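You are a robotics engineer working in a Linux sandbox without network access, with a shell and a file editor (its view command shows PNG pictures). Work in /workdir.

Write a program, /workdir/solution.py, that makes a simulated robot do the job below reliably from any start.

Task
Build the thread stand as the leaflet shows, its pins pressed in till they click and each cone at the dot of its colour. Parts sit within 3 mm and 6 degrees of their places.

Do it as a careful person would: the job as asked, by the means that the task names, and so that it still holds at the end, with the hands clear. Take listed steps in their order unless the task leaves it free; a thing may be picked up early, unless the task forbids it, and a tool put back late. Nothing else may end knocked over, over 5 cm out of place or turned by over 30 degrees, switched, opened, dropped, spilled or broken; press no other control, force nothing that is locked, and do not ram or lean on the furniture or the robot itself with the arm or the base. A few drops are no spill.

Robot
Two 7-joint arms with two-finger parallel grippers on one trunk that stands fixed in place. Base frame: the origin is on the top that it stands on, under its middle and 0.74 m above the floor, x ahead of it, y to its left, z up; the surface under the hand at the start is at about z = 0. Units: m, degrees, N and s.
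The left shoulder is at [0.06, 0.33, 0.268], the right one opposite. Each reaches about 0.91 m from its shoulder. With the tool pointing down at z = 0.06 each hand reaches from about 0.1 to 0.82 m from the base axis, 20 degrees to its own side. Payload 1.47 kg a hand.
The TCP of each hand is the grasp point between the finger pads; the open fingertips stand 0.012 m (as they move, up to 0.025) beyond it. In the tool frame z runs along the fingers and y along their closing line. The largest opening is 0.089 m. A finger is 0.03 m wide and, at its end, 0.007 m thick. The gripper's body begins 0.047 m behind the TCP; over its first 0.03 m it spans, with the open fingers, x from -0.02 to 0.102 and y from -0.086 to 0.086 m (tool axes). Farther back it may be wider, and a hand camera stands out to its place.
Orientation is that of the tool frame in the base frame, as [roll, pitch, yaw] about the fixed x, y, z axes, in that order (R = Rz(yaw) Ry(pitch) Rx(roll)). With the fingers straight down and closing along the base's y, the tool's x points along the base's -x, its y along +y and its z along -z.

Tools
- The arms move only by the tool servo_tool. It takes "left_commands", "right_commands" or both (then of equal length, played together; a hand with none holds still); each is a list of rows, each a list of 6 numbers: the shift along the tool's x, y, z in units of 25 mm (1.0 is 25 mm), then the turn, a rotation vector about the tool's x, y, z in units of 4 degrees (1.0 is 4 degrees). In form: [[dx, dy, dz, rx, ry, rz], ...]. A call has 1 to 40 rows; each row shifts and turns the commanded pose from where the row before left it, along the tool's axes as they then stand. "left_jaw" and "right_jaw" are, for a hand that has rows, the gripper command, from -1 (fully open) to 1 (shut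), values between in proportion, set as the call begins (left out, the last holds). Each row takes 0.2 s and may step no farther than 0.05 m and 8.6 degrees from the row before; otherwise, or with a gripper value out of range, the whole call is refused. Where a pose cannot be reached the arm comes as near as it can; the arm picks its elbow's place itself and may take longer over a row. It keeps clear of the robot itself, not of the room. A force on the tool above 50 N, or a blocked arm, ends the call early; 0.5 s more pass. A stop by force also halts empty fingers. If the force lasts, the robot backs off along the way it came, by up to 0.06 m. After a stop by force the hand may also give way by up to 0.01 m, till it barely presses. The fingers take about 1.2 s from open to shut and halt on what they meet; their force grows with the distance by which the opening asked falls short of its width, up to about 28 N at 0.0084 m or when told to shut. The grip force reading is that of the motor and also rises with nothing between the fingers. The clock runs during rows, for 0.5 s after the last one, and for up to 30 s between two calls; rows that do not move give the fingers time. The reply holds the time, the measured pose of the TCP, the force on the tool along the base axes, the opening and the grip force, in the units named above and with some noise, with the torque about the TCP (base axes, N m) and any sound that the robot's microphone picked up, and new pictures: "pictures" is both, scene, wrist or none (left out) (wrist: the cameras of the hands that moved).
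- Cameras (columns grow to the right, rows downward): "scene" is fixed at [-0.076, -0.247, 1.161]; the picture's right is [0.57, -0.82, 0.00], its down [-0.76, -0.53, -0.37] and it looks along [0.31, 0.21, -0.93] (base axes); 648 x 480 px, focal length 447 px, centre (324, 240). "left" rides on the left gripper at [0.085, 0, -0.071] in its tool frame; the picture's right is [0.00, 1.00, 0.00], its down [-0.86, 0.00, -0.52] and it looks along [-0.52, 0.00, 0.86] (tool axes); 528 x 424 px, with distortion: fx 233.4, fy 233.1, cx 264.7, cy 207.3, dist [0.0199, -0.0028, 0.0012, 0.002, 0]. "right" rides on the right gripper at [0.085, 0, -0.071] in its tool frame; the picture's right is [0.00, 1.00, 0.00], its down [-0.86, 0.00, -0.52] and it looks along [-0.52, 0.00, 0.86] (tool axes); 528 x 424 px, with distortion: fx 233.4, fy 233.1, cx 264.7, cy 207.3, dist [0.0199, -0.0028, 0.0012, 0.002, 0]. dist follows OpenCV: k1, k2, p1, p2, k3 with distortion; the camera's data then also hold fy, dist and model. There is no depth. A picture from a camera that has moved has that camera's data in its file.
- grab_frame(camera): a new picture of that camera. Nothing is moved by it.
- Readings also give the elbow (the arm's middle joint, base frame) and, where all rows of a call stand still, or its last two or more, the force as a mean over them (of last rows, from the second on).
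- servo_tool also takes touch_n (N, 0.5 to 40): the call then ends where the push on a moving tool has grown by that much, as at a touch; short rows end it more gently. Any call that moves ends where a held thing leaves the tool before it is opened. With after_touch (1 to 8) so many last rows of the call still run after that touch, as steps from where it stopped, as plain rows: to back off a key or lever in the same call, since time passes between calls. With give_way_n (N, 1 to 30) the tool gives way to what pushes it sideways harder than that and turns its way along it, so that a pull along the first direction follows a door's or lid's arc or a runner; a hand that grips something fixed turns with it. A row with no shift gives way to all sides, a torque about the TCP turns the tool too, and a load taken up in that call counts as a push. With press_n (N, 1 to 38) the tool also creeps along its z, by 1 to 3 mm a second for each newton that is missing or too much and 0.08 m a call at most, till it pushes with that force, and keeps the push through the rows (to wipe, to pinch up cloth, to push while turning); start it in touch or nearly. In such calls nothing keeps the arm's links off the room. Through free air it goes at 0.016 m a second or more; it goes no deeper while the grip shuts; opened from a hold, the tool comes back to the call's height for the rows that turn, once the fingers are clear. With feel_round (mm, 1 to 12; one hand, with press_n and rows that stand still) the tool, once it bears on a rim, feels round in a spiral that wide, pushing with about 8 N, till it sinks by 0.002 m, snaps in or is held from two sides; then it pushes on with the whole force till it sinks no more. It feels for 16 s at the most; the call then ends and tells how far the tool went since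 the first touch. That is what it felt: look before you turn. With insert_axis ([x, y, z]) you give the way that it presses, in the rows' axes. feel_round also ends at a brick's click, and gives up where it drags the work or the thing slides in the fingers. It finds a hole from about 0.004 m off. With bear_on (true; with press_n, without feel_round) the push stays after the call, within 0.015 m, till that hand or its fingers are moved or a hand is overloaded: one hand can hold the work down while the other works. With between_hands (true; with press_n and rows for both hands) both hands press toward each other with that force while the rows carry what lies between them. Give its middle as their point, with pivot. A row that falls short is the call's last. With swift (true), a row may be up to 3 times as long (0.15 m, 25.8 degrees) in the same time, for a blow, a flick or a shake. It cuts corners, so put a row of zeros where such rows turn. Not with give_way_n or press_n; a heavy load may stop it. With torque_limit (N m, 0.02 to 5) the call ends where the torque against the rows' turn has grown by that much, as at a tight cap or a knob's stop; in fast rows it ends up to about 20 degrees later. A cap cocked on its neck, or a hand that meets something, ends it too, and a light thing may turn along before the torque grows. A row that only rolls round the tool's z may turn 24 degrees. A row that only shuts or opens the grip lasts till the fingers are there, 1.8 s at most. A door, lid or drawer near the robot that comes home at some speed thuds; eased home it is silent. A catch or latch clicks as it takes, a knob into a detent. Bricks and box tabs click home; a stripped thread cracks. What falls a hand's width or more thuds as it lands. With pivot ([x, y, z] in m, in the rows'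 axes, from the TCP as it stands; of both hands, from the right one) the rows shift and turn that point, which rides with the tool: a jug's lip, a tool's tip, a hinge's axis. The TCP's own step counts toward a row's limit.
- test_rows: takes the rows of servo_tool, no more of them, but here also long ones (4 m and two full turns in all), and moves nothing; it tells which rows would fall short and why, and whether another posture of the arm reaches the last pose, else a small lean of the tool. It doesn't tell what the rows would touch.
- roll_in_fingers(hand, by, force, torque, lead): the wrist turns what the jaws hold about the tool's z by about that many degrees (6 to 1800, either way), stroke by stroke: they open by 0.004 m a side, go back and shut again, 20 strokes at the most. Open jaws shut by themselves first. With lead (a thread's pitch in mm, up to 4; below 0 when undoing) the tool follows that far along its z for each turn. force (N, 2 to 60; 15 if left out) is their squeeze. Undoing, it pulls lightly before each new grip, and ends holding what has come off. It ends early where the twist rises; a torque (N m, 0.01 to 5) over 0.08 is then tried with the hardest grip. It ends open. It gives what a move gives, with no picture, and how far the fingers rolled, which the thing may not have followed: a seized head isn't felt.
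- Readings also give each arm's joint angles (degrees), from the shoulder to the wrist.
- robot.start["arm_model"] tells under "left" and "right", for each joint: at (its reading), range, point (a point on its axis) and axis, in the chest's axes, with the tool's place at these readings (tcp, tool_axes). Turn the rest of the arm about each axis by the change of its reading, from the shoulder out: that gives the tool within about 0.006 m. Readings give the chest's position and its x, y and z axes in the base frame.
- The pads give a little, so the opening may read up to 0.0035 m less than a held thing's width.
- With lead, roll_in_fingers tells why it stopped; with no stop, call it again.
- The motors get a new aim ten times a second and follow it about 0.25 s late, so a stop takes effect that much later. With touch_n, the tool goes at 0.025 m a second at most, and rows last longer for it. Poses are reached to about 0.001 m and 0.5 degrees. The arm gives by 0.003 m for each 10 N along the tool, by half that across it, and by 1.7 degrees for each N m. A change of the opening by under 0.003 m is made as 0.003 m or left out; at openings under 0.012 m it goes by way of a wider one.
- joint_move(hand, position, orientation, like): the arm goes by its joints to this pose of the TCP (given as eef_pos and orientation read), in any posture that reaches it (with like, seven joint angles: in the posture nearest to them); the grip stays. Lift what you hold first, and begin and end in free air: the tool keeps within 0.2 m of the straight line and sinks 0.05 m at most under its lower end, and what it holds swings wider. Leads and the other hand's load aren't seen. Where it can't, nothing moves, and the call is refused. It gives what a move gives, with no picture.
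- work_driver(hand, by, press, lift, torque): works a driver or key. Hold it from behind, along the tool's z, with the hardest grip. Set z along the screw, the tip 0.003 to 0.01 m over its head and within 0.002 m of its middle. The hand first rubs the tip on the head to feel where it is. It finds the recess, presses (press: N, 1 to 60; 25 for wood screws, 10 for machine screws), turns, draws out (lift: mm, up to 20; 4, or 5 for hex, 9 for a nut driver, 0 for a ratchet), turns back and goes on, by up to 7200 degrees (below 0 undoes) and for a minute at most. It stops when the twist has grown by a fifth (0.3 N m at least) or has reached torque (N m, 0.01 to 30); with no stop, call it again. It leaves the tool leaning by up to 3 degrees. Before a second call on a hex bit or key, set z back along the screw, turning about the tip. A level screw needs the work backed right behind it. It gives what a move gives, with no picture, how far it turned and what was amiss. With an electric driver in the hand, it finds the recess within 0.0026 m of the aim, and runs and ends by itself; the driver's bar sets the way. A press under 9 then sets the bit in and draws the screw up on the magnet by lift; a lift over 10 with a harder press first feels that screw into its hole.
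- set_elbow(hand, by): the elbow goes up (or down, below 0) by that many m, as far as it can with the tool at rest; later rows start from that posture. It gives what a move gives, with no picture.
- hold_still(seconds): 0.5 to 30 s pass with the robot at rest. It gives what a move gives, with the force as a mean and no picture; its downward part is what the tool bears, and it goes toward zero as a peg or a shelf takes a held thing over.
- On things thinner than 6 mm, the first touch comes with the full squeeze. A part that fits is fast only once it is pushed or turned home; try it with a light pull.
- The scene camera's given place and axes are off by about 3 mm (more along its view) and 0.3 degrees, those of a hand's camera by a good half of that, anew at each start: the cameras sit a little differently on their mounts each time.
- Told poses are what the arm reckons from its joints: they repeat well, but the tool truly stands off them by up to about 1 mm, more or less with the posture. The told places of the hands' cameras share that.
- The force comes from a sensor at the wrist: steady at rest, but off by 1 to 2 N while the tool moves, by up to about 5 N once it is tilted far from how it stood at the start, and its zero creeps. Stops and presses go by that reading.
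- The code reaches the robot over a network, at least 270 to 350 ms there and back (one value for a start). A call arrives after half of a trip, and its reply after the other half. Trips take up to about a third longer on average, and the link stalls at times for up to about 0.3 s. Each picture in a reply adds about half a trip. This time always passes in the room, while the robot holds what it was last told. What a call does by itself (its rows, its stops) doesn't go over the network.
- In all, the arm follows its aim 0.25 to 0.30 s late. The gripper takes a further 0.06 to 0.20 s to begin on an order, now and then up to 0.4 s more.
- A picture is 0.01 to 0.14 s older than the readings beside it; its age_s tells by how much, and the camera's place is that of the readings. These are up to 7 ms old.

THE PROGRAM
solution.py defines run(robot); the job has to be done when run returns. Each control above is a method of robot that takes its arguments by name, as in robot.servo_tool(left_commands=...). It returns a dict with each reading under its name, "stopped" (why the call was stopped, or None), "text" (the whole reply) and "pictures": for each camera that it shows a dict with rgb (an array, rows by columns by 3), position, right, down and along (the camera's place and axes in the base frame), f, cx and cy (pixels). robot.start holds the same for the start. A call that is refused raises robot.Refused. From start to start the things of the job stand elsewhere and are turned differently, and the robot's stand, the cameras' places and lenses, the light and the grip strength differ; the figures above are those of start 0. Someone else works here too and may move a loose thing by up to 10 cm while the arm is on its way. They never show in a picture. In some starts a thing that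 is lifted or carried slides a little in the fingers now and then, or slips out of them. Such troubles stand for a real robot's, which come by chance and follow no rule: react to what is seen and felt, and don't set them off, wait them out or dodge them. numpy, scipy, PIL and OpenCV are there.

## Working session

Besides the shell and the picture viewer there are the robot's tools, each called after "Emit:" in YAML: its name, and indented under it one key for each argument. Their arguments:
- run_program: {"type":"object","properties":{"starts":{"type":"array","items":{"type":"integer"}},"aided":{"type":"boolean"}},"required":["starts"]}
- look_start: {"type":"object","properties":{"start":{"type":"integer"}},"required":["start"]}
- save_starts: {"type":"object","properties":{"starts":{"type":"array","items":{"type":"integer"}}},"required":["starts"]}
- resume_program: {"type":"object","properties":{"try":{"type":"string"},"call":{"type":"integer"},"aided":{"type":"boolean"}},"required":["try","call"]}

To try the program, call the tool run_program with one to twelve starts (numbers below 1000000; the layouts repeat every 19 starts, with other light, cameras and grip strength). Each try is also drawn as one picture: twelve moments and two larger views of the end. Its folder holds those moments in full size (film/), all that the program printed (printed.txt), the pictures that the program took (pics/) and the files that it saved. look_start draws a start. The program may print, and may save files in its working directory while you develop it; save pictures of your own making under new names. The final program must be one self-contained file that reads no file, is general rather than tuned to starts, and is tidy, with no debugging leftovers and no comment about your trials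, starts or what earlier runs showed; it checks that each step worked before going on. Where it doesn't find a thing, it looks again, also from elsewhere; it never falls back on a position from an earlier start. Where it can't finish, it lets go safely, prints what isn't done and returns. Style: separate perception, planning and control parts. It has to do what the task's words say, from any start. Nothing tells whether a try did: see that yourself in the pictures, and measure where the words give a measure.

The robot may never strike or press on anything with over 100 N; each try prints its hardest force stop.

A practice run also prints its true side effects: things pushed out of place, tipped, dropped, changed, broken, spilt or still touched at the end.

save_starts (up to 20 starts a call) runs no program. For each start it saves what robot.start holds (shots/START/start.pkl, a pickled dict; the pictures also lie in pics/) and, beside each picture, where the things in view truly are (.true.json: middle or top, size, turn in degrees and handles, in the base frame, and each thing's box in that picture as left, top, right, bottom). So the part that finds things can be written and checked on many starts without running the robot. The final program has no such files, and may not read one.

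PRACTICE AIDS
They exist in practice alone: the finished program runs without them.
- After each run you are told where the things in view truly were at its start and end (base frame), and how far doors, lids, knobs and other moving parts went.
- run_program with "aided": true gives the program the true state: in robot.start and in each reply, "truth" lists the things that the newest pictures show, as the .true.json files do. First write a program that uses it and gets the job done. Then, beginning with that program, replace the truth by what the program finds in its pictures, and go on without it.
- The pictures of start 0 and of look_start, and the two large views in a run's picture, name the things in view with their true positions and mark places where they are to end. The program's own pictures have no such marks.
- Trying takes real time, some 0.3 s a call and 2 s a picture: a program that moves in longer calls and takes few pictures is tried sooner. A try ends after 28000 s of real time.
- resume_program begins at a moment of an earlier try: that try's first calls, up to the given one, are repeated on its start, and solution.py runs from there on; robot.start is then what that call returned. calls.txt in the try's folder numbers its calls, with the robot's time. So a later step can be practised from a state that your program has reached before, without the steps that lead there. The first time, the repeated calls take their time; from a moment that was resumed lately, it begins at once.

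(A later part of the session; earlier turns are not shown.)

```bash
cd /workdir/dev; cat p4_plan.py p4b_grips.py
```

```text
# =====================================================================================
# Planning: free space, postures and paths
# =====================================================================================


class Stuck(Exception):
    """A step cannot be carried out as things stand."""


SIGHT = 0.04  # gaps wider than this do not matter
ROOMY = 0.012  # a hand that has this much room is content


def sphere_gap(a, ra, b, rb):
    square = (a ** 2).sum(-1)[..., None] + (b ** 2).sum(-1)[..., None, :] - 2 * a @ np.swapaxes(b, -1, -2)
    return (np.sqrt(np.maximum(square, 0)) - ra[:, None] - rb).min((-1, -2))


class Space:
    """What one arm has to keep clear of; on a stroke, the hand may pass close by the `near` solids."""

    def __init__(self, hand, solids, near, other_arm):
        self.hand, self.solids, self.spheres = hand, solids + near, other_arm
        self.allowance = np.repeat([0, ROOMY], [len(solids), len(near)])
        middles = np.array([solid.pose.p for solid in self.solids])
        extents = np.array([np.abs(solid.pose.R) @ solid.half for solid in self.solids])
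        self.low, self.high = middles - extents, middles + extents

    def _gap(self, centres, radii, lenient=False):
        points, r = centres.reshape(-1, 3), np.tile(radii, len(centres))
        gap = np.full(len(points), SIGHT)
        low, high = points.min(0) - radii.max() - SIGHT, points.max(0) + radii.max() + SIGHT
        for k in np.flatnonzero(((self.high > low) & (self.low < high)).all(1)):
            distance = self.solids[k].distance(points) - r
            gap = np.minimum(gap, distance + lenient * self.allowance[k] * (distance > 0))
        gap = gap.reshape(len(centres), -1).min(1)
        reach = self.spheres[:, 3:]
        near = self.spheres[((self.spheres[:, :3] + reach > low) & (self.spheres[:, :3] - reach < high)).all(1)]
        if len(near):
            gap = np.minimum(gap, sphere_gap(centres, radii, near[:, :3], near[:, 3]) - 0.006)
        return gap

    def tool_gap(self, poses, tool):
        """Least gap between the hand alone and the things around it, over the poses."""
        return self._gap(np.stack([pose @ tool[:, :3] for pose in poses]), tool[:, 3], True).min()

    def arm_gap(self, q, tool, with_tool=True):
        """Gap between the arm and everything else, itself included, in each posture."""
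        links = placed_spheres(self.hand, np.atleast_2d(q), tool)
        gaps = [self._gap(*link) - 0.004 for link in links[1:6]]
        gaps += [sphere_gap(*links[i], *links[j]) - 0.004 for i, j in LINK_PAIRS]
        if with_tool:
            gaps.append(self._gap(*links[6]))
        return np.min(gaps, 0)


@dataclass
class Stroke:
    """One way to run the tool along straight lines through `poses`, beginning in `posture`."""
    poses: list
    tool: np.ndarray
    cost: float = 0.0
    grip: object = None
    posture: np.ndarray = None

    def samples(self, spacing):
        out = [self.poses[0]]
        for a, b in zip(self.poses, self.poses[1:]):
            count = max(1, int(np.ceil(max(norm(b.p - a.p) / spacing, a.turn_to(b) / 15))))
            out += [a.toward(b, (i + 1) / count) for i in range(count)]
        return out


def posture_cost(hand, q):
    """Prefers the plain posture, away from joint limits and from a stretched or folded arm."""
    weakest = np.linalg.svd(jacobian(hand, q), compute_uv=False)[..., -1]
    return (4 * np.maximum(0.25 - limit_margin(q), 0) + 40 * np.maximum(0.05 - weakest, 0)
            + 3 * np.maximum(np.abs(q[..., 1]) - 0.9, 0) + 0.15 * np.abs(q[..., 4]) + 0.15 * np.abs(q[..., 2]))


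def running_cost(space, stroke, postures):
    """What it costs to run a stroke from each posture; infinite where the arm cannot."""
    q, left, cost = postures, np.arange(len(postures)), np.zeros(len(postures))
    for pose in stroke.samples(0.04):
        before = q
        q, missed = follow(space.hand, q, pose)
        gap = space.arm_gap(q, stroke.tool, with_tool=False)
        cost[left] = np.maximum(cost[left], 3 * np.maximum(1 - gap / 0.025, 0) ** 2 + posture_cost(space.hand, q))
        free = (missed < 3e-4) & (gap > 0.002) & (limit_margin(q) > np.radians(4)) & (np.abs(q - before).max(1) < 0.5)
        cost[left[~free]] = np.inf
        q, left = q[free], left[free]
        if not len(q):
            break
    return cost


def best_stroke(space, strokes, start, least=0.002):
    """The cheapest stroke, with a posture in which the whole arm runs it freely, or None."""
    best, best_cost = None, np.inf
    for tier, group in itertools.groupby(sorted(strokes, key=lambda s: s.cost), lambda s: int(s.cost)):
        if tier + 0.5 > best_cost:
            break
        options = []
        for stroke in group:
            postures = postures_for(space.hand, stroke.poses[0])
            gap = space.tool_gap(stroke.samples(0.012), stroke.tool) if len(postures) else -1
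            if gap >= least:
                costs = (stroke.cost + 3 * max(1 - gap / ROOMY, 0)
                         + 0.4 * np.linalg.norm((postures - start) * JOINT_COST, axis=1))
                options.append((stroke, postures, costs, costs + posture_cost(space.hand, postures)))
        for stroke, postures, costs, bounds in sorted(options, key=lambda option: option[3].min()):
            hopeful = bounds < best_cost
            if hopeful.any():
                totals = costs[hopeful] + running_cost(space, stroke, postures[hopeful])
                if totals.min() < best_cost:
                    best, best_cost = replace(stroke, posture=postures[hopeful][totals.argmin()]), totals.min()
    return best


class PathFinder:
    """Joint-space paths: straight where that is free, else by two random trees."""

    def __init__(self, space, tool, start, goal, random, margin=0.025):
        self.space, self.tool, self.random, self.margin = space, tool, random, margin
        self.ends = np.array([start, goal])
        self.end_gaps = space.arm_gap(self.ends, tool)

    def free_share(self, a, b):
        """The share of the way from a to b that is free; near the ends less room is asked for."""
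        share = np.linspace(0, 1, int(np.abs((b - a) * JOINT_COST).sum() / 0.04) + 2)
        q = a + share[:, None] * (b - a)
        away = np.linalg.norm((q[:, None] - self.ends) * JOINT_COST, axis=2)
        needed = np.minimum(self.margin, (self.end_gaps - 0.001 + 0.015 * away).min(1))
        blocked = np.flatnonzero(self.space.arm_gap(q, self.tool) < needed)
        return 1.0 if not len(blocked) else share[max(blocked[0] - 2, 0)]

    def _grow(self, tree, target):
        nearest = int(np.argmin([norm((node - target) * JOINT_COST) for node, _ in tree]))
        origin = tree[nearest][0]
        share = self.free_share(origin, target)
        if share * norm(target - origin) > 0.03 or share == 1:
            tree.append((origin + share * (target - origin), nearest))
        return share == 1

    def _shorten(self, path):
        for _ in range(2):
            short, i = [path[0]], 0
            while i < len(path) - 1:
                i = next(j for j in range(len(path) - 1, i, -1)
                         if j == i + 1 or self.free_share(path[i], path[j]) == 1)
                short.append(path[i])
            path = short[::-1]
        return path

    def _via(self, tries=60):
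        """The shortest of some ways over one posture in between."""
        a, b = self.ends
        spread = self.random.uniform(0.1, 0.6, (tries * 3, 1)) * self.random.normal(size=(tries * 3, 7))
        vias = np.clip(a + self.random.uniform(0, 1, (tries * 3, 1)) * (b - a) + spread,
                       JOINT_LOW + 0.1, JOINT_HIGH - 0.1)
        vias = vias[self.space.arm_gap(vias, self.tool) > self.margin]
        lengths = sum(np.linalg.norm((vias - end) * JOINT_COST, axis=1) for end in self.ends)
        for via in vias[np.argsort(lengths)[:tries]]:
            if self.free_share(a, via) == 1 and self.free_share(b, via) == 1:
                return [a, via, b]
        return None

    def find(self, straight=True, rounds=300):
        if straight and self.free_share(*self.ends) == 1:
            return list(self.ends)
        path = self._via()
        if path:
            return path
        trees = [[(end, -1)] for end in self.ends]
        for i in range(rounds):
            mine, other = trees[i % 2], trees[1 - i % 2]
            around = mine[self.random.integers(len(mine))][0]
            target = around + self.random.normal(size=7) * self.random.choice([0.25, 0.5, 0.9])
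            count = len(mine)
            self._grow(mine, np.clip(target, JOINT_LOW + 0.1, JOINT_HIGH - 0.1))
            if len(mine) > count and self._grow(other, mine[-1][0]):
                halves = []
                for tree in trees:
                    chain, k = [], len(tree) - 1
                    while k >= 0:
                        chain.append(tree[k][0])
                        k = tree[k][1]
                    halves.append(chain)
                return self._shorten(halves[0][::-1] + halves[1][1:])
        return None


def split_for_joint_move(hand, a, b):
    """Cuts a joint-space line into pieces along which the tool neither swings wide nor sinks.

    Where the wrist passes through its straight position or lifts the tool, the pieces are short."""
    q = np.linspace(a, b, 15)
    points, axes = link_frames(hand, q)[-1]
    swing = np.linalg.norm(points - np.linspace(points[0], points[-1], 15), axis=1).max()
    sink = min(points[0, 2], points[-1, 2]) - points[:, 2].min()
    is_awkward = np.abs(q[:, 5]).min() < 0.25 or axes[:, 2, 2].max() > -0.45
    if swing < 0.14 and sink < 0.035 and not (is_awkward and np.abs(b - a).max() > 0.4):
        return [b]
    middle = (a + b) / 2
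    return split_for_joint_move(hand, a, middle) + split_for_joint_move(hand, middle, b)


# =====================================================================================
# Planning: the building steps, grips and strokes
# =====================================================================================

CEILING = 0.145  # nothing but the pins' tops and the mast comes near this height
STEEPEST = 60  # degrees between the tool and straight down


@dataclass
class Step:
    """One part's place on the base: its foot's height when seated, and when it first meets its counterpart."""
    kind: Kind
    x: float
    seat: float
    mouth: float
    hue: float = None
    drop: float = 0.0

    def pose(self, turn=0.0):
        return Pose((self.x, 0, self.seat), rot_z(turn))

    def turns(self):
        return np.radians(np.arange(0, 360, 20 if self.kind.is_round else 180))

    def __str__(self):
        return self.kind.name + (f" {STATIONS.index(self.x) + 1}" if self.x in STATIONS else "")


def building_steps(dot_hues):
    """The leaflet's order. A pad is let go where the palm stops it, and slides down the rest of its pin."""
    return ([Step(PIN, x, 0.017, BOSS_TOP) for x in STATIONS]
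            + [Step(PAD, x, 0.017, 0.114, drop=0.03) for x in STATIONS]
            + [Step(HOLDER, x, 0.029, 0.114) for x in STATIONS]
            + [Step(CONE, x, 0.025, 0.114, hue) for x, hue in zip(STATIONS, dot_hues)]
            + [Step(MAST, 0, 0.017, SOCKET_TOP), Step(GUIDE, 0, 0.201, 0.217)])


@dataclass
class Hold:
    """A place where the finger pads may take a part, in the part's frame; a final one serves to build it in."""
    point: tuple
    width: float
    across: np.ndarray = None
    cost: float = 0.0
    is_final: bool = True


HOLDS = {
    PIN: [Hold((0, 0, 0.052), 0.009), Hold((0, 0, 0.075), 0.009, cost=1), Hold((0, 0, 0.02), 0.009, is_final=False)],
    PAD: [Hold((0, 0, 0.004), 0.054)],
    HOLDER: [Hold((0, 0, 0.029), 0.033), Hold((0, 0, 0.02), 0.034, cost=1)],
    CONE: [Hold((0, 0, 0.082), 0.042), Hold((0, 0, 0.066), 0.046, cost=1), Hold((0, 0, 0.035), 0.052, is_final=False)],
    MAST: [Hold((0, 0, 0.158), 0.008, EX), Hold((0, 0, 0.158), 0.016, EY, 1),
           Hold((0, 0, 0.09), 0.008, EX, is_final=False), Hold((0, 0, 0.09), 0.016, EY, is_final=False)],
    GUIDE: [Hold((0, 0, 0.024), 0.025, EY)] + [Hold((x, 0, 0.022), 0.025, EY, is_final=False) for x in (-0.05, 0.05)]
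           + [Hold((x, 0, 0.022), 0.008, EZ, is_final=False) for x in (-0.05, 0.05)]}


@dataclass
class Grip:
    """The tool's pose in a part's frame, and its lean from the way in which the part is built in."""
    hold: Hold
    pose: Pose
    lean: float
    tilt: float

    @property
    def opening(self):
        return min(self.hold.width + 0.018, FULL_OPENING)

    @property
    def is_final(self):
        return self.hold.is_final and self.lean < 50


def grips_on(thing, level=-1.0):
    """The grips that come at a thing from above and keep the fingertips off the level that it rests on."""
    up = thing.pose.R[2]
    for hold in HOLDS[thing.kind]:
        if hold.across is not None:
            closings = [hold.across, -hold.across]
        elif abs(up[2]) > 0.7:
            closings = list(rot_z(np.radians(np.arange(0, 360, 20))) @ thing.pose.R[0] * vec(1, 1, 0))
        else:
            closings = [np.cross(up, EZ), np.cross(EZ, up)]
        for closing in map(unit, closings):
            straight = -EZ if abs(closing[2]) < 0.5 else EY
            for angle in np.radians(np.arange(-180, 180, 15)):
                approach = rot_of(angle * closing) @ straight
                tilt = angle_between(approach, -up)
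                if tilt <= STEEPEST and (level < 0 or abs(closing @ up) < 0.3):
                    pose = _tool_on(hold, np.column_stack([np.cross(closing, approach), closing, approach]),
                                    up, (thing.pose @ vec(*hold.point))[2] - level)
                    if pose:
                        yield Grip(hold, pose, angle_between(approach, -EZ), tilt)


def _tool_on(hold, axes, up, height):
    """Puts the hold in the middle of the pads, or as much nearer to their lowest corner as the level asks."""
    tip, (slant, _, down) = fingertip(hold.width), up @ axes
    for aside in (0.0, 0.008):
        beyond = max(0.012, tip + (0.002 + (0.015 - aside) * abs(slant) - height) / -down)
        if beyond < tip - 0.001:
            return Pose(hold.point - axes @ vec(-np.sign(slant) * aside, 0, beyond), axes)
    return None


def pick_stroke(thing, grip, cost):
    """From high up along the tool's axis to the grip, then straight up."""
    at = thing.pose @ grip.pose
    way = max((CEILING + 0.025 - at.p[2]) / -at.axis[2], 0.085)
    lowest = (thing.pose @ thing.kind.hull[:, :3])[:, 2].min() - 0.01
    return Stroke([at.shifted(-way * at.axis), at, at.raised(max(CEILING - lowest, 0.03))],
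                  hand_spheres(grip.opening), cost, grip)


def put_stroke(goal, grip, rise, cost=0.0):
    """From above down to where the held part stands at `goal`, then back along the tool's axis."""
    at = goal @ grip.pose
    clear = at.shifted(-0.06 * at.axis)
    return Stroke([at.raised(rise), at, clear, clear.raised(max(CEILING + 0.03 - clear.p[2], 0.02))],
                  hand_spheres(grip.opening), cost, grip)


def building_strokes(base, step, grip):
    rise = max(CEILING, step.mouth + 0.035) - step.seat - step.drop
    return [put_stroke((base @ step.pose(turn)).raised(step.drop), grip, rise) for turn in step.turns()]


def viewing_strokes(target, distance, headings, lean, tool):
    """Tool poses from which the hand's camera looks at a point."""
    turns = [tool_down(heading, lean) for heading in headings]
    return [Stroke([Pose(target - turn @ (distance * CAMERA_LOOKS + CAMERA_AT), turn)], tool) for turn in turns]
```

```bash
cd /workdir/dev; cat p5_control.py p5b_crew.py p6_survey.py
```

```text
# =====================================================================================
# Control: one arm with its hand and camera
# =====================================================================================


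class Slipped(Stuck):
    """The held part has left the fingers."""

    def __init__(self, arm):
        super().__init__(f"the {arm.held.kind.name} has slipped out of the {arm.hand} hand")
        self.arm = arm


def rows_between(a, b, step):
    """Rows for servo_tool that carry the tool straight from one pose to another."""
    count = max(1, int(np.ceil(max(norm(b.p - a.p) / step, a.turn_to(b) / 7))))
    poses = [a.toward(b, i / count) for i in range(count + 1)]
    moves = [before.inv() @ after for before, after in zip(poses, poses[1:])]
    return [[*(move.p / 0.025).tolist(), *(np.degrees(rotvec_of(move.R)) / 4).tolist()] for move in moves]


class Arm:
    """Moves one arm. `readings` is the robot's latest reply, shared by both arms."""

    def __init__(self, robot, hand, readings):
        self.robot, self.hand, self.readings = robot, hand, readings
        self.aim = self.pose
        self.mount, self.tint = Pose(), 1.0
        self.held = self.grip = None
        self.heard_click = False

    @property
    def pose(self):
        turn = Rotation.from_euler("xyz", self.readings[f"{self.hand}_orientation"], degrees=True)
        return Pose(self.readings[f"{self.hand}_eef_pos"], turn.as_matrix())

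    @property
    def q(self):
        return joints_from(self.hand, self.readings[f"{self.hand}_joint angles"])

    @property
    def opening(self):
        return self.readings[f"{self.hand}_opening"]

    @property
    def load(self):
        """The held part, in the base frame."""
        return self.held and replace(self.held, pose=self.pose @ self.grip.pose.inv())

    def hull(self, loaded=True):
        spheres = hand_spheres(self.opening)
        if self.held and loaded:
            return np.vstack([spheres, moved_spheres(self.grip.pose.inv(), self.held.kind.hull)])
        return spheres

    def spheres(self, loaded=True):
        return arm_spheres(self.hand, self.q, self.hull(loaded))

    def _take(self, reply):
        self.readings.update(reply)
        self.heard_click |= any(line.startswith("heard") and ("snap" in line or "click" in line)
                                for line in reply["text"].splitlines())
        if reply["stopped"] or norm(self.pose.p - self.aim.p) > 0.004:
            self.aim = self.pose
        if self.held and ("left the tool" in (reply["stopped"] or "") or self.opening < 0.45 * self.grip.hold.width):
            raise Slipped(self)
        return reply

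    def servo(self, target, step=0.03, opening=None, wait=0, **options):
        """Runs the tool straight to a pose and returns the reply."""
        rows = rows_between(self.aim, target, max(step, norm(target.p - self.aim.p) / 36)) + [[0.0] * 6] * wait
        options[f"{self.hand}_commands"] = rows
        if opening is not None:
            options[f"{self.hand}_jaw"] = float(np.clip(1 - 2 * opening / FULL_OPENING, -1, 1))
        reply = self.robot.servo_tool(**options)
        self.aim = target
        return self._take(reply)

    def move(self, target, step=0.03, **options):
        """A straight move through free air, which has to arrive."""
        stopped = self.servo(target, step, **options)["stopped"]
        if stopped or norm(self.pose.p - target.p) > 0.006:
            raise Stuck(f"the {self.hand} hand did not get where it should ({stopped or 'out of reach'})")

    def feel_to(self, target, force, step=0.005):
        """Moves until the hand meets something; returns how much of the way is left."""
        way = unit(target.p - self.aim.p)
        self.servo(target, step, touch_n=force)
        return float((target.p - self.pose.p) @ way)

    def feel_round(self, reach, force):
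        """Feels for a hole below the held part and pushes the part into it."""
        down = (self.pose.R.T @ -EZ).tolist()
        self.servo(self.aim, wait=2, press_n=force, feel_round=reach, insert_axis=down)
        self.aim = self.pose

    def release(self):
        opening = self.grip.opening
        self.held = self.grip = None
        self.servo(self.aim, opening=opening, wait=1)

    def picture(self, target=None, **options):
        """Comes to rest, at `target` if given, and returns the hand camera's picture."""
        self.move(target or self.aim, wait=1, pictures="wrist", **options)
        return self.readings["pictures"][self.hand]

    def swing_to(self, q):
        """Goes by the joints to a posture, in smaller steps where the robot refuses a large one.

        False if the arm ends in another posture."""
        target = tool_pose(self.hand, q)
        try:
            reply = self.robot.joint_move(
                hand=self.hand, position=target.p.tolist(), like=joints_as_read(self.hand, q).tolist(),
                orientation=Rotation.from_matrix(target.R).as_euler("xyz", degrees=True).tolist())
        except self.robot.Refused:
            if np.abs(self.q - q).max() > 0.15:
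                return self.swing_to((self.q + q) / 2) and self.swing_to(q)
            self.move(target)
        else:
            self.aim = target
            if self._take(reply)["stopped"]:
                raise Stuck(f"the {self.hand} arm was stopped ({reply['stopped']})")
        return np.abs(self.q - q).max() < 0.35


# =====================================================================================
# Control: both arms in the scene
# =====================================================================================

ALL_HEADINGS = range(0, 360, 30)


class Crew:
    """Takes the arms to where they are needed, clear of the scene and of each other."""

    def __init__(self, robot, scene):
        readings = dict(robot.start)
        self.arms = [Arm(robot, hand, readings) for hand in HANDS]
        self.scene = scene
        self.unseen = []
        self.random = np.random.default_rng(0)

    def other(self, arm):
        return self.arms[arm is self.arms[0]]

    def nearest_first(self, point):
        return sorted(self.arms, key=lambda arm: norm(point[:2] - SHOULDER[arm.hand][:2]))

    def space(self, arm, near=(), also=(), other_arm=None):
        """The room for an arm. Its hand may pass close by the things `near`."""
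        scene = self.scene
        solids = scene.solids(*near) + scene.furniture + self.unseen + HEAD_POST + COLUMNS + list(also)
        close = scene.supports() + [solid for thing in near for solid in scene.in_place(thing).solids]
        return Space(arm.hand, solids, close, self.other(arm).spheres() if other_arm is None else other_arm)

    def travel(self, arm, posture):
        for attempt in range(4):
            path = PathFinder(self.space(arm), arm.hull(), arm.q, posture, self.random).find(attempt == 0)
            if path and all(arm.swing_to(q) for a, b in zip(path, path[1:])
                            for q in split_for_joint_move(arm.hand, a, b)):
                return
        raise Stuck(f"the {arm.hand} arm finds no way")

    def begin(self, arm, stroke, space):
        """Takes the arm to the beginning of a stroke, and makes sure that it can run it from there."""
        self.travel(arm, stroke.posture)
        if np.isinf(running_cost(space, stroke, arm.q[None])[0]):
            raise Stuck(f"the {arm.hand} arm has come to a posture that does not serve")

    def make_room(self, arm, point):
        """Takes the other arm out of the way of this one's work at a point."""
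        other = self.other(arm)
        shoulder, spheres = SHOULDER[other.hand], other.spheres()
        zone = drum(np.clip(norm((point - shoulder)[:2]) - 0.16, 0.02, 0.24), 0, 0.62, point[:2])
        if (zone.distance(spheres[:, :3]) > spheres[:, 3]).all():
            return
        spots = [shoulder + vec(0.36 * np.cos(a), 0.36 * np.sin(a), 0.12) for a in np.radians(range(-80, 81, 20))]
        strokes = [Stroke([Pose(spot, tool_down(heading))], other.hull(), 10 * max(0.5 - norm((spot - point)[:2]), 0))
                   for spot in spots for heading in range(0, 360, 60)]
        for also in ([zone], []):
            stroke = best_stroke(self.space(other, also=also), strokes, other.q, 0.02)
            if stroke:
                return self.travel(other, stroke.posture)

    def view(self, arm, picture):
        return View(picture, np.vstack([each.spheres(loaded=False) for each in self.arms]), arm.mount, arm.tint)

    def look(self, arm, target=None, **options):
        return self.view(arm, arm.picture(target, **options))

    def look_at(self, arm, point, distance, headings=ALL_HEADINGS, leans=(28, 10)):
        """A view of a point from above, or None if the hand cannot get to one."""
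        self.make_room(arm, point)
        opening = None if arm.held else FULL_OPENING
        hull = arm.hull() if arm.held else hand_spheres(FULL_OPENING)
        strokes = [replace(stroke, cost=1.5 * k) for k, lean in enumerate(leans)
                   for stroke in viewing_strokes(point, distance, headings, lean, hull)]
        stroke = best_stroke(self.space(arm), strokes, arm.q, 0.012)
        if stroke is None:
            return None
        self.travel(arm, stroke.posture)
        return self.look(arm, opening=opening)

    def views_of(self, point, offsets, distance=0.34):
        """Views of places around a point, by the nearer free hand or else by the other."""
        for arm in sorted(self.nearest_first(point), key=lambda arm: arm.held is not None):
            views = [self.look_at(arm, vec(point[0] + dx, point[1] + dy, 0), distance) for dx, dy in offsets]
            if any(views):
                return [view for view in views if view]
        return []

    def rise(self):
        """Lifts any hand that is down among the things straight up."""
        for arm in self.arms:
            lowest = (moved_spheres(arm.pose, arm.hull()) @ vec(0, 0, 1, -1)).min()
            if lowest < CEILING - 0.02:
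                arm.feel_to(arm.aim.raised(CEILING - lowest), 30)


# =====================================================================================
# The job: looking around
# =====================================================================================

SEARCH_PATCHES = {PIN_BOARD: ((0.22, 0.05), (0.48, 0.58)), CONE_BOARD: ((0.22, -0.62), (0.48, -0.1)),
                  BASE: ((0.12, -0.32), (0.48, 0.28))}
SCANS = {PIN_BOARD: ((PAD, HOLDER), ((-0.03, 0), (0.05, 0.15), (0.05, -0.05))),
         CONE_BOARD: ((CONE, GUIDE), ((-0.11, -0.1), (-0.11, 0.12), (0.04, 0)))}


class Survey:
    """Finds out where things are, at the start and whenever one is not where it was."""

    def __init__(self, crew):
        self.crew, self.scene = crew, crew.scene

    def take_stock(self, first_pictures):
        crew, scene = self.crew, self.scene
        wall = (crew.arms[0].spheres() @ vec(0, 1, 0, 1)).max() + 0.012
        crew.unseen = [block((0.2, -1, 0), (1, 1, 0.22)), block((0.52, -1, 0), (1, 1, 0.29)),
                       block((-2, wall, -1), (2, 2, 2))]
        views = [crew.view(arm, first_pictures[arm.hand]) for arm in crew.arms if arm.hand in first_pictures]
        for kind, (low, high) in SEARCH_PATCHES.items():
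            self.find_fixture(kind, vec(*low), vec(*high), views)
            scene.furnish()
            crew.unseen = crew.unseen[:1]
        crew.unseen = [block((0.1, -1, 0), (1, 1, 0.12))]
        for arm in crew.arms:
            self.calibrate(arm)
        for board, (kinds, offsets) in SCANS.items():
            middle = scene.fixtures[board].pose.p
            views = crew.views_of(middle, offsets)
            self.adjust_board(board, views)
            scene.furnish()
            for kind in kinds if views else ():
                scene.spot(views, kind, middle - vec(0.07, 0, 0), 0.33)
        for board, (kinds, _) in SCANS.items():
            for kind in kinds:
                self.hunt(kind, scene.fixtures[board].pose.p, lambda: scene.missing(kind) <= 0)
        crew.unseen = []

    def find_fixture(self, kind, low, high, views):
        """Looks for the base or a board in the views so far, then from more places over its patch."""
        if self.scene.spot_fixture(views, kind, low, high):
            return
        middle = (low + high) / 2
        for offset in ((0, 0), (0, -0.12), (0, 0.12), (-0.08, 0), (0.06, -0.06), (0.06, 0.06)):
            for view in self.crew.views_of(middle, [offset], 0.45):
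                views.append(view)
                if self.scene.spot_fixture([view], kind, low, high):
                    return
        raise Stuck(f"the {kind.name} is nowhere to be seen")

    def adjust_board(self, kind, views):
        if views:
            board = refit(views, self.scene.fixtures[kind], 0.006, 0.001, self.scene.solids())
            if board.support >= SURE:
                self.scene.move_fixture(kind, board.pose)

    def calibrate(self, arm):
        """Learns how the hand's camera sits on its mount by looking at the base from all sides."""
        scene = self.scene
        for _ in range(3):
            yaw, middle = np.degrees(scene.base.yaw), scene.base @ vec(0, -0.03, PLATE_TOP)
            views = [self.crew.look_at(arm, middle, distance, [yaw + side + k for k in (-20, 0, 20)], (lean, 15))
                     for side, lean, distance in ((0, 28, 0.25), (90, 0, 0.27), (180, 28, 0.25), (270, 0, 0.27))]
            views = [view for view in views if view]
            mount, fit = fit_mount(views, DOT_EDGES + BOSS_HOLES, scene.base)
            if len(views) > 1 and fit.support >= 0.72:
                arm.mount = mount
                scene.move_fixture(BASE, fit.pose)
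                tint = scene.read_dots(views)
                if scene.dot_hues:
                    arm.tint = tint
                    return
            self.find_base()
        raise Stuck(f"the {arm.hand} camera does not make out the base's dots")

    def find_base(self):
        middle = self.scene.base.p[:2]
        self.find_fixture(BASE, middle - 0.16, middle + 0.16, [])

    def hunt(self, kind, point, found, reach=1.0):
        """Searches the table for parts of a kind, outwards from a point, until found() holds."""
        board = self.scene.fixtures[PIN_BOARD].pose.p
        grid = [board + vec(x, y, 0) for x in (-0.24, -0.06, 0.12) for y in np.arange(0.16, -1.0, -0.18)]
        spots = [spot for spot in grid if norm((spot - point)[:2]) < reach]
        for spot in [point] + sorted(spots, key=lambda spot: norm((spot - point)[:2])):
            if found():
                return
            views = self.crew.views_of(spot, ((0.03, -0.04), (-0.03, 0.04)), 0.3)
            if views:
                self.scene.spot(views, kind, spot, 0.2)
```

```bash
cd /workdir/dev; cat p7_job.py trace.py dbg.py rp.py mk.sh
```

```text
# =====================================================================================
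# The job: building
# =====================================================================================

ATTEMPTS = 8
TOUCH = 5  # N
PIN_PUSHES = (14, 26, 38)  # N, one after the other until the pin clicks


class Builder:
    """Carries out the steps one by one, and tries a step anew where it fails."""

    def __init__(self, robot):
        self.scene = Scene()
        self.crew = Crew(robot, self.scene)
        self.survey = Survey(self.crew)
        self.lost = []

    def carry_out(self, step):
        for attempt in range(ATTEMPTS):
            try:
                self.look_for_lost()
                arm = next((arm for arm in self.crew.arms if arm.held), None) or self.fetch(step, attempt)
                self.build_in(arm, step)
                print(f"{step}: done")
                return
            except Stuck as trouble:
                print(f"{step}: {trouble}")
                self.recover(trouble)
        raise Stuck(f"{ATTEMPTS} attempts at the {step} have failed")

    def recover(self, trouble):
        for _ in range(3):
            try:
                if isinstance(trouble, Slipped):
                    self.note_slip(trouble.arm)
                return self.crew.rise()
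            except Stuck as further:
                trouble = further

    def note_slip(self, arm):
        """A part that slips right over its slot may be back in it; any other has to be looked for."""
        thing, point = arm.held, arm.load.middle
        arm.release()
        if thing.rest == "in its slot" and norm((point - thing.middle)[:2]) < 0.01:
            self.scene.loose.append(thing)
        else:
            self.lost.append((thing.kind, point))

    def note_gone(self, thing):
        thing.support = 0.0
        self.lost.append((thing.kind, thing.middle))

    def look_for_lost(self):
        while self.lost:
            kind, point = self.lost.pop()
            self.survey.hunt(kind, point, lambda: self.scene.missing(kind) <= 0, 0.3)

    # ---- taking a part

    def fetch(self, step, attempt):
        scene, station = self.scene, self.scene.base @ step.pose().p
        self.survey.hunt(step.kind, station, lambda: scene.at_hand(step.kind, step.hue))
        things = sorted(scene.at_hand(step.kind, step.hue), key=lambda thing: norm(thing.middle - station))
        if not things:
            raise Stuck(f"no {step.kind.name} is to be seen")
        thing = things[attempt // 2 % len(things)]
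        for arm in self.crew.nearest_first(thing.middle):
            self.crew.make_room(arm, thing.middle)
            space = self.crew.space(arm, near=[thing])
            stroke = best_stroke(space, self.picking_strokes(thing), arm.q)
            if stroke:
                self.crew.begin(arm, stroke, space)
                self.take(arm, thing, stroke.grip)
                return arm
        raise Stuck(f"neither hand can get at the {thing.kind.name}")

    def picking_strokes(self, thing):
        grips = [grip for grip in grips_on(thing, self.scene.level_at(thing.middle)) if grip.is_final]
        return [pick_stroke(thing, grip, grip.hold.cost + grip.lean / 12 + grip.tilt / 30) for grip in grips]

    def sight(self, views, thing):
        """Fits a loose part to close views; raises if it, or anything else in view, is not where it was."""
        for gone in self.scene.check(views[-1]):
            self.note_gone(gone)
        in_slot = thing.rest == "in its slot"
        seen = refit(views, thing, 0.001 if in_slot else 0.004, screens=self.scene.solids(thing))
        if seen.support >= DOUBTFUL:
            thing.pose = seen.pose
        elif not in_slot and thing.support:
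            self.note_gone(thing)
        if self.lost:
            raise Stuck(f"a {self.lost[0][0].name} is not where it was")

    def take(self, arm, thing, grip):
        """From the beginning of a picking stroke: looks twice, grips, and lifts."""
        views = [self.crew.look(arm, opening=grip.opening)]
        self.sight(views, thing)
        at = thing.pose @ grip.pose
        views.append(self.crew.look(arm, at.shifted(-0.055 * at.axis), step=0.02))
        self.sight(views, thing)
        _, at, lifted = pick_stroke(thing, grip, 0).poses
        if arm.feel_to(at, TOUCH) > 0.004:
            arm.move(at.shifted(-0.06 * at.axis))
            self.note_gone(thing)
            raise Stuck(f"the fingers met something on their way to the {thing.kind.name}")
        self.close_on(arm, thing, grip)
        self.scene.loose.remove(thing)
        arm.move(lifted, step=0.02)

    def close_on(self, arm, thing, grip):
        width = grip.hold.width
        arm.servo(arm.aim, opening=width - 0.005 if thing.kind is PAD else 0.0, wait=2)
        if not 0.75 * width - 0.002 < arm.opening < width + 0.008:
            arm.servo(arm.aim, opening=grip.opening, wait=1)
            self.note_gone(thing)
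            raise Stuck(f"the fingers did not close on the {thing.kind.name}")
        off = (thing.pose @ grip.pose).inv() @ arm.pose.p
        arm.held, arm.grip = thing, replace(grip, pose=grip.pose @ Pose(off * vec(1, 0, 1)))

    # ---- building it in

    def sight_base(self, views, arm):
        """The base's pose as close views show it; raises if it has to be found anew."""
        seen = self.scene.sight_base(views, arm.load.solids if arm.held else ())
        if seen.seen < 30:
            return self.scene.base
        if seen.support < DOUBTFUL:
            self.crew.rise()
            self.survey.find_base()
            raise Stuck("the base was not where it had been")
        self.scene.move_fixture(BASE, seen.pose)
        return seen.pose

    def build_in(self, arm, step):
        crew, scene = self.crew, self.scene
        crew.make_room(arm, scene.base @ step.pose().p)
        space = crew.space(arm, near=[thing for thing in scene.built if abs(thing.pose.p[0] - step.x) < 0.02])
        stroke = best_stroke(space, building_strokes(scene.base, step, arm.grip), arm.q)
        if stroke is None:
            raise Stuck(f"the {arm.hand} hand cannot get to the place")
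        seat = scene.base.inv() @ stroke.poses[1] @ arm.grip.pose.inv()
        crew.begin(arm, stroke, space)
        depth, views = step.mouth - step.seat - step.drop, []
        for height in (None, 0.012):
            views.append(crew.look(arm, height and at.raised(depth + height), step=0.015))
            at = self.sight_base(views, arm) @ seat @ arm.grip.pose
        arm.move(at.raised(depth + 0.006))
        self.insert(arm, step, at, depth)
        thing = replace(arm.held, pose=seat.raised(-step.drop), rest="standing")
        arm.release()
        clear = arm.aim.shifted(-0.06 * arm.aim.axis)
        views = [crew.look(arm, clear, step=0.015)]
        views.append(crew.look(arm, clear.raised(max(CEILING + 0.03 - clear.p[2], 0.02))))
        self.verify(arm, thing, views)

    def insert(self, arm, step, at, depth):
        """Lowers the held part onto its counterpart, feeling for the way in where it does not drop in."""
        arm.heard_click = False
        left = arm.feel_to(at.raised(-0.002), TOUCH) - 0.002
        if left > depth - 0.004:
            arm.feel_round(5, 10)
            left = arm.pose.p[2] - at.p[2]
            if left > depth - 0.004:
                raise Stuck("it does not go in")
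        if step.kind is PIN:
            self.press_home(arm)
        elif left > 0.003:
            if arm.feel_to(arm.aim.raised(-left - 0.002), 12) > 0.006:
                raise Stuck("it does not go all the way down")

    def press_home(self, arm):
        for force in PIN_PUSHES:
            if arm.heard_click:
                return
            arm.feel_to(arm.aim.raised(-0.025), force, 0.003)
        if not arm.heard_click:
            raise Stuck("the pin does not click")

    def verify(self, arm, thing, views):
        scene = self.scene
        base = scene.sight_base(views, thing.placed(scene.base).solids)
        base = base.pose if base.support >= DOUBTFUL else scene.base
        seen = refit(views, thing.placed(base), 0.002, 0.002, scene.solids())
        scene.built.append(thing)


def run(robot):
    builder = Builder(robot)
    steps = None
    try:
        builder.survey.take_stock(robot.start["pictures"])
        steps = building_steps(builder.scene.dot_hues)
        while steps:
            builder.carry_out(steps[0])
            steps.pop(0)
        print("The thread stand is built.")
    except Stuck as trouble:
        print(f"Giving up: {trouble}. Not done: {', '.join(map(str, steps)) if steps else 'all steps'}.")
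np.set_printoptions(suppress=True,linewidth=160,precision=1)
def _wrap(owner,name,show):
    f=getattr(owner,name) if not isinstance(owner,dict) else owner[name]
    def g(*a,**k):
        r=f(*a,**k)
        try:
            m=show(r,*a,**k)
            if m: print('   .',_now(),name,m)
        except Exception as e: print('   . show',name,repr(e))
        return r
    if isinstance(owner,dict): owner[name]=g
    else: setattr(owner,name,g)
_R=[None]
_init=_Rec.__init__
def _i(s,r): _init(s,r); _R[0]=s
_Rec.__init__=_i
def _now(): return f'#{len(_R[0].log)-1}'
def _t(t): return f'{t.kind.name}/{t.rest[:2]} {t.middle*1e3} s{t.support:.2f}/{t.seen}'
_wrap(globals(),'fit_mount',lambda r,v,*a: f'{len(v)} views {r[0].p*1e3} {rotvec_of(r[0].R)*1e3} s{r[1].support:.2f} base {r[1].pose.p*1e3}')
_wrap(Scene,'spot',lambda r,s,v,kind,*a: '; '.join(_t(t) for t in s.loose if t.kind is kind))
_wrap(Scene,'spot_fixture',lambda r,s,v,kind,*a: f'{kind.name} {r and s.fixtures[kind].pose.p*1e3}')
_wrap(Scene,'sight_base',lambda r,s,*a: f'{(s.base.inv()@r.pose.p)*1e3} s{r.support:.2f}/{r.seen}')
_wrap(Arm,'feel_to',lambda r,a,t,f,*x: f'{f}N left {r*1e3:.1f} z {a.pose.p[2]:.4f} F{a.readings[a.hand+"_force"]} w{a.opening} click {a.heard_click}')
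_wrap(Arm,'feel_round',lambda r,a,*x: ' | '.join(l for l in a.readings['text'].splitlines() if 'since' in l or l.startswith(('stopped','heard'))))
_wrap(Builder,'close_on',lambda r,b,a,t,g: f'{a.hand} w{a.opening} lean {g.lean:.0f} tilt {g.tilt:.0f} hold {g.hold.point}')
_refit=refit
def refit(views,thing,*a,**k):
    import sys
    r=_refit(views,thing,*a,**k)
    if sys._getframe(1).f_code.co_name in ('sight','verify','adjust_board','sight_load'): print('   .',_now(),sys._getframe(1).f_code.co_name,_t(r),'d',(r.middle-thing.middle)*1e3)
    return r

def _held(r,crew,arm,*a,**k):
    if not arm.held: return
    load=arm.load; fr=Pose(load.pose@vec(*arm.grip.hold.point),arm.pose.R)
    f=fit_outline([r],load.kind.outline,load.pose,vec(.003,.001,.003,.01,.05,.01),fr,(8,4,2,1.5)); d=fr.inv()@f.pose@load.pose.inv()@fr
    m=f'held d{d.p*1e3} r{np.degrees(rotvec_of(d.R))} s{f.support:.2f}/{f.seen} w{arm.opening}'
    T=arm.readings.get('truth') or []; T=T.get('things',T) if isinstance(T,dict) else T
    T=[t for t in T if load.kind.name in t['name'] and norm(load.middle-t['centre'])<0.04]
    if T: m+=f" TRUE d{arm.pose.R.T@(T[0]['centre']-load.middle)*1e3} tilt {T[0]['tilt']}"
    return m
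_wrap(Crew,'look',_held)

# ---------------- dev wrapper ----------------
import pickle as _pk, time as _tm, traceback as _tb
_run=run
class _Rec:
    def __init__(s,r): s._r=r; s.Refused=r.Refused; s.start=r.start; s.log=[('start',{},s._strip(r.start))]; s.t=0
    def _strip(s,r):
        r=dict(r); r['pictures']={k:{a:b for a,b in v.items() if a!='rgb'} for k,v in (r.get('pictures') or {}).items()}; return r
    def __getattr__(s,n):
        def f(**k):
            try: r=getattr(s._r,n)(**k)
            except s.Refused as e:
                s.log.append((n,k,str(e))); print('   REFUSED',n,e); raise
            s.log.append((n,k,s._strip(r))); return r
        return f
def run(robot):
    import io,contextlib
    r=_Rec(robot); t=_tm.process_time(); out=io.StringIO()
    with contextlib.redirect_stdout(out):
        try: _run(r)
        except Exception: print(_tb.format_exc())
    _pk.dump(r.log,open('log.pkl','wb')); open('trace.txt','w').write(out.getvalue())
    L=[l for l in out.getvalue().splitlines() if not l.startswith('   ') and not l.endswith(': done')]
    print('\n'.join(l[:110] for l in L[-4:]),'cpu',round(_tm.process_time()-t))
"""offline helpers: from rp import *"""
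import sys,pickle,time,json,glob,os,re; sys.path.insert(0,'/workdir/dev')
import final
from final import *
from mont import mont,lab
np.set_printoptions(suppress=True,linewidth=170,precision=2)
class Run:
    class Refused(Exception): pass
    def __init__(s,name):
        s.dir=glob.glob(f'/workdir/runs/{name}*')[0] if not os.path.isdir(f'/workdir/runs/{name}') else f'/workdir/runs/{name}'
        s.log=pickle.load(open(s.dir+'/log.pkl','rb')); s.i=0; s.stop=10**9
        files=sorted(glob.glob(s.dir+'/pics/*.png'),key=lambda f:int(os.path.basename(f).split('_')[0])); s.files={}
        for cam in ('left','right','scene'):
            F=[f for f in files if f.endswith(cam+'.png')]
            N=[i for i,(n,k,r) in enumerate(s.log) if isinstance(r,dict) and cam in r['pictures']]
            s.files.update({(i,cam):f for i,f in zip(N,F)})
        s.start=s.reply(0); s.text=open(s.dir+('/trace.txt' if os.path.exists(s.dir+'/trace.txt') else '/printed.txt')).read()
        s.mounts={}
        for n,p,r in re.findall(r'#(\d+) fit_mount \d views \[([^\]]*)\] \[([^\]]*)\]',s.text):
            s.mounts[list(s.log[int(n)][2]['pictures'])[0]]=Pose(np.array(p.split(),float)/1e3,rot_of(np.array(r.split(),float)/1e3))
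    def reply(s,i):
        r=dict(s.log[i][2]); r['pictures']={c:dict(p,rgb=cv2.imread(s.files[i,c])[...,::-1]) for c,p in r['pictures'].items()}; return r
    def shots(s,a=0,b=10**9): return [i for (i,c) in sorted(s.files) if a<=i<=b and c!='scene']
    def crew(s,i):
        class R: start=s.reply(i)
        return Crew(R,Scene())
    def view(s,i,cam=None):
        c=s.crew(i); P=c.arms[0].readings['pictures']; cam=cam or list(P)[0]
        a=c.arms[cam=="right"]; a.mount=s.mounts.get(cam); return c.view(a,P[cam])
    def truth(s,i):
        T=s.log[i][2].get('truth') or []
        return T.get('things',T) if isinstance(T,dict) else T
    def _next(s,n,k):
        s.i+=1
        if s.i>s.stop or s.i>=len(s.log): raise StopIteration
        assert s.log[s.i][0]==n,(s.i,n,s.log[s.i][0])
        if isinstance(s.log[s.i][2],str): raise s.Refused(s.log[s.i][2])
        return s.reply(s.i)
    def servo_tool(s,**k): return s._next('servo_tool',k)
    def joint_move(s,**k): return s._next('joint_move',k)
    def builder(s,stop):
        """replay up to call `stop`; returns the Builder"""
        s.i=0; s.stop=stop; B=[]; init=Builder.__init__
        def i2(b,r): init(b,r); B.append(b)
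        Builder.__init__=i2
        import io,contextlib
        try:
            with contextlib.redirect_stdout(io.StringIO()): run(s)
        except StopIteration: pass
        except RuntimeError: pass
        Builder.__init__=init
        return B[0]
def show(v,items=(),c=None,r=(100,90),sc=3,gam=0.75):
    c=v.project(items[0][1].p if c is None else c) if (items or c is not None) else vec(264,212)
    c=np.clip(c,r,np.array([v.width,v.height])-r).astype(int); o=c-r
    im=cv2.resize(v.rgb[o[1]:o[1]+2*r[1],o[0]:o[0]+2*r[0],::-1],None,fx=sc,fy=sc,interpolation=cv2.INTER_CUBIC)
    im=np.ascontiguousarray((255*(np.clip(im,0,255)/255)**gam).astype(np.uint8))
    for ol,pose,col in items:
        P,_,_,vis=ol.seen_from(pose.inv()@v.pose.p); W=pose@P; vis=vis&v.shows(W)
        for uv in v.project(W[vis]): cv2.circle(im,tuple((((uv-o+0.5)*sc-0.5)*8).round().astype(int).tolist()),8,col,-1,cv2.LINE_AA,3)
    return im
def full(R,i,sc=1): 
    p=list(R.reply(i)['pictures'].values())[0]['rgb'][...,::-1]
    return lab(cv2.resize(p,None,fx=sc,fy=sc,interpolation=cv2.INTER_AREA),i)
cd /workdir/dev
cat p0_head.py p1_geom.py p2_arm.py p3a_view.py p3b_parts.py p3c_find.py p3d_scene.py p4_plan.py p4b_grips.py p5_control.py p5b_crew.py p6_survey.py p7_job.py > final.py
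if [ "$1" = final ]; then cp final.py ../solution.py; else cat final.py dbg.py $1 > ../solution.py; fi
python3 -m pyflakes final.py 2>/dev/null; python3 -c "import final"
```

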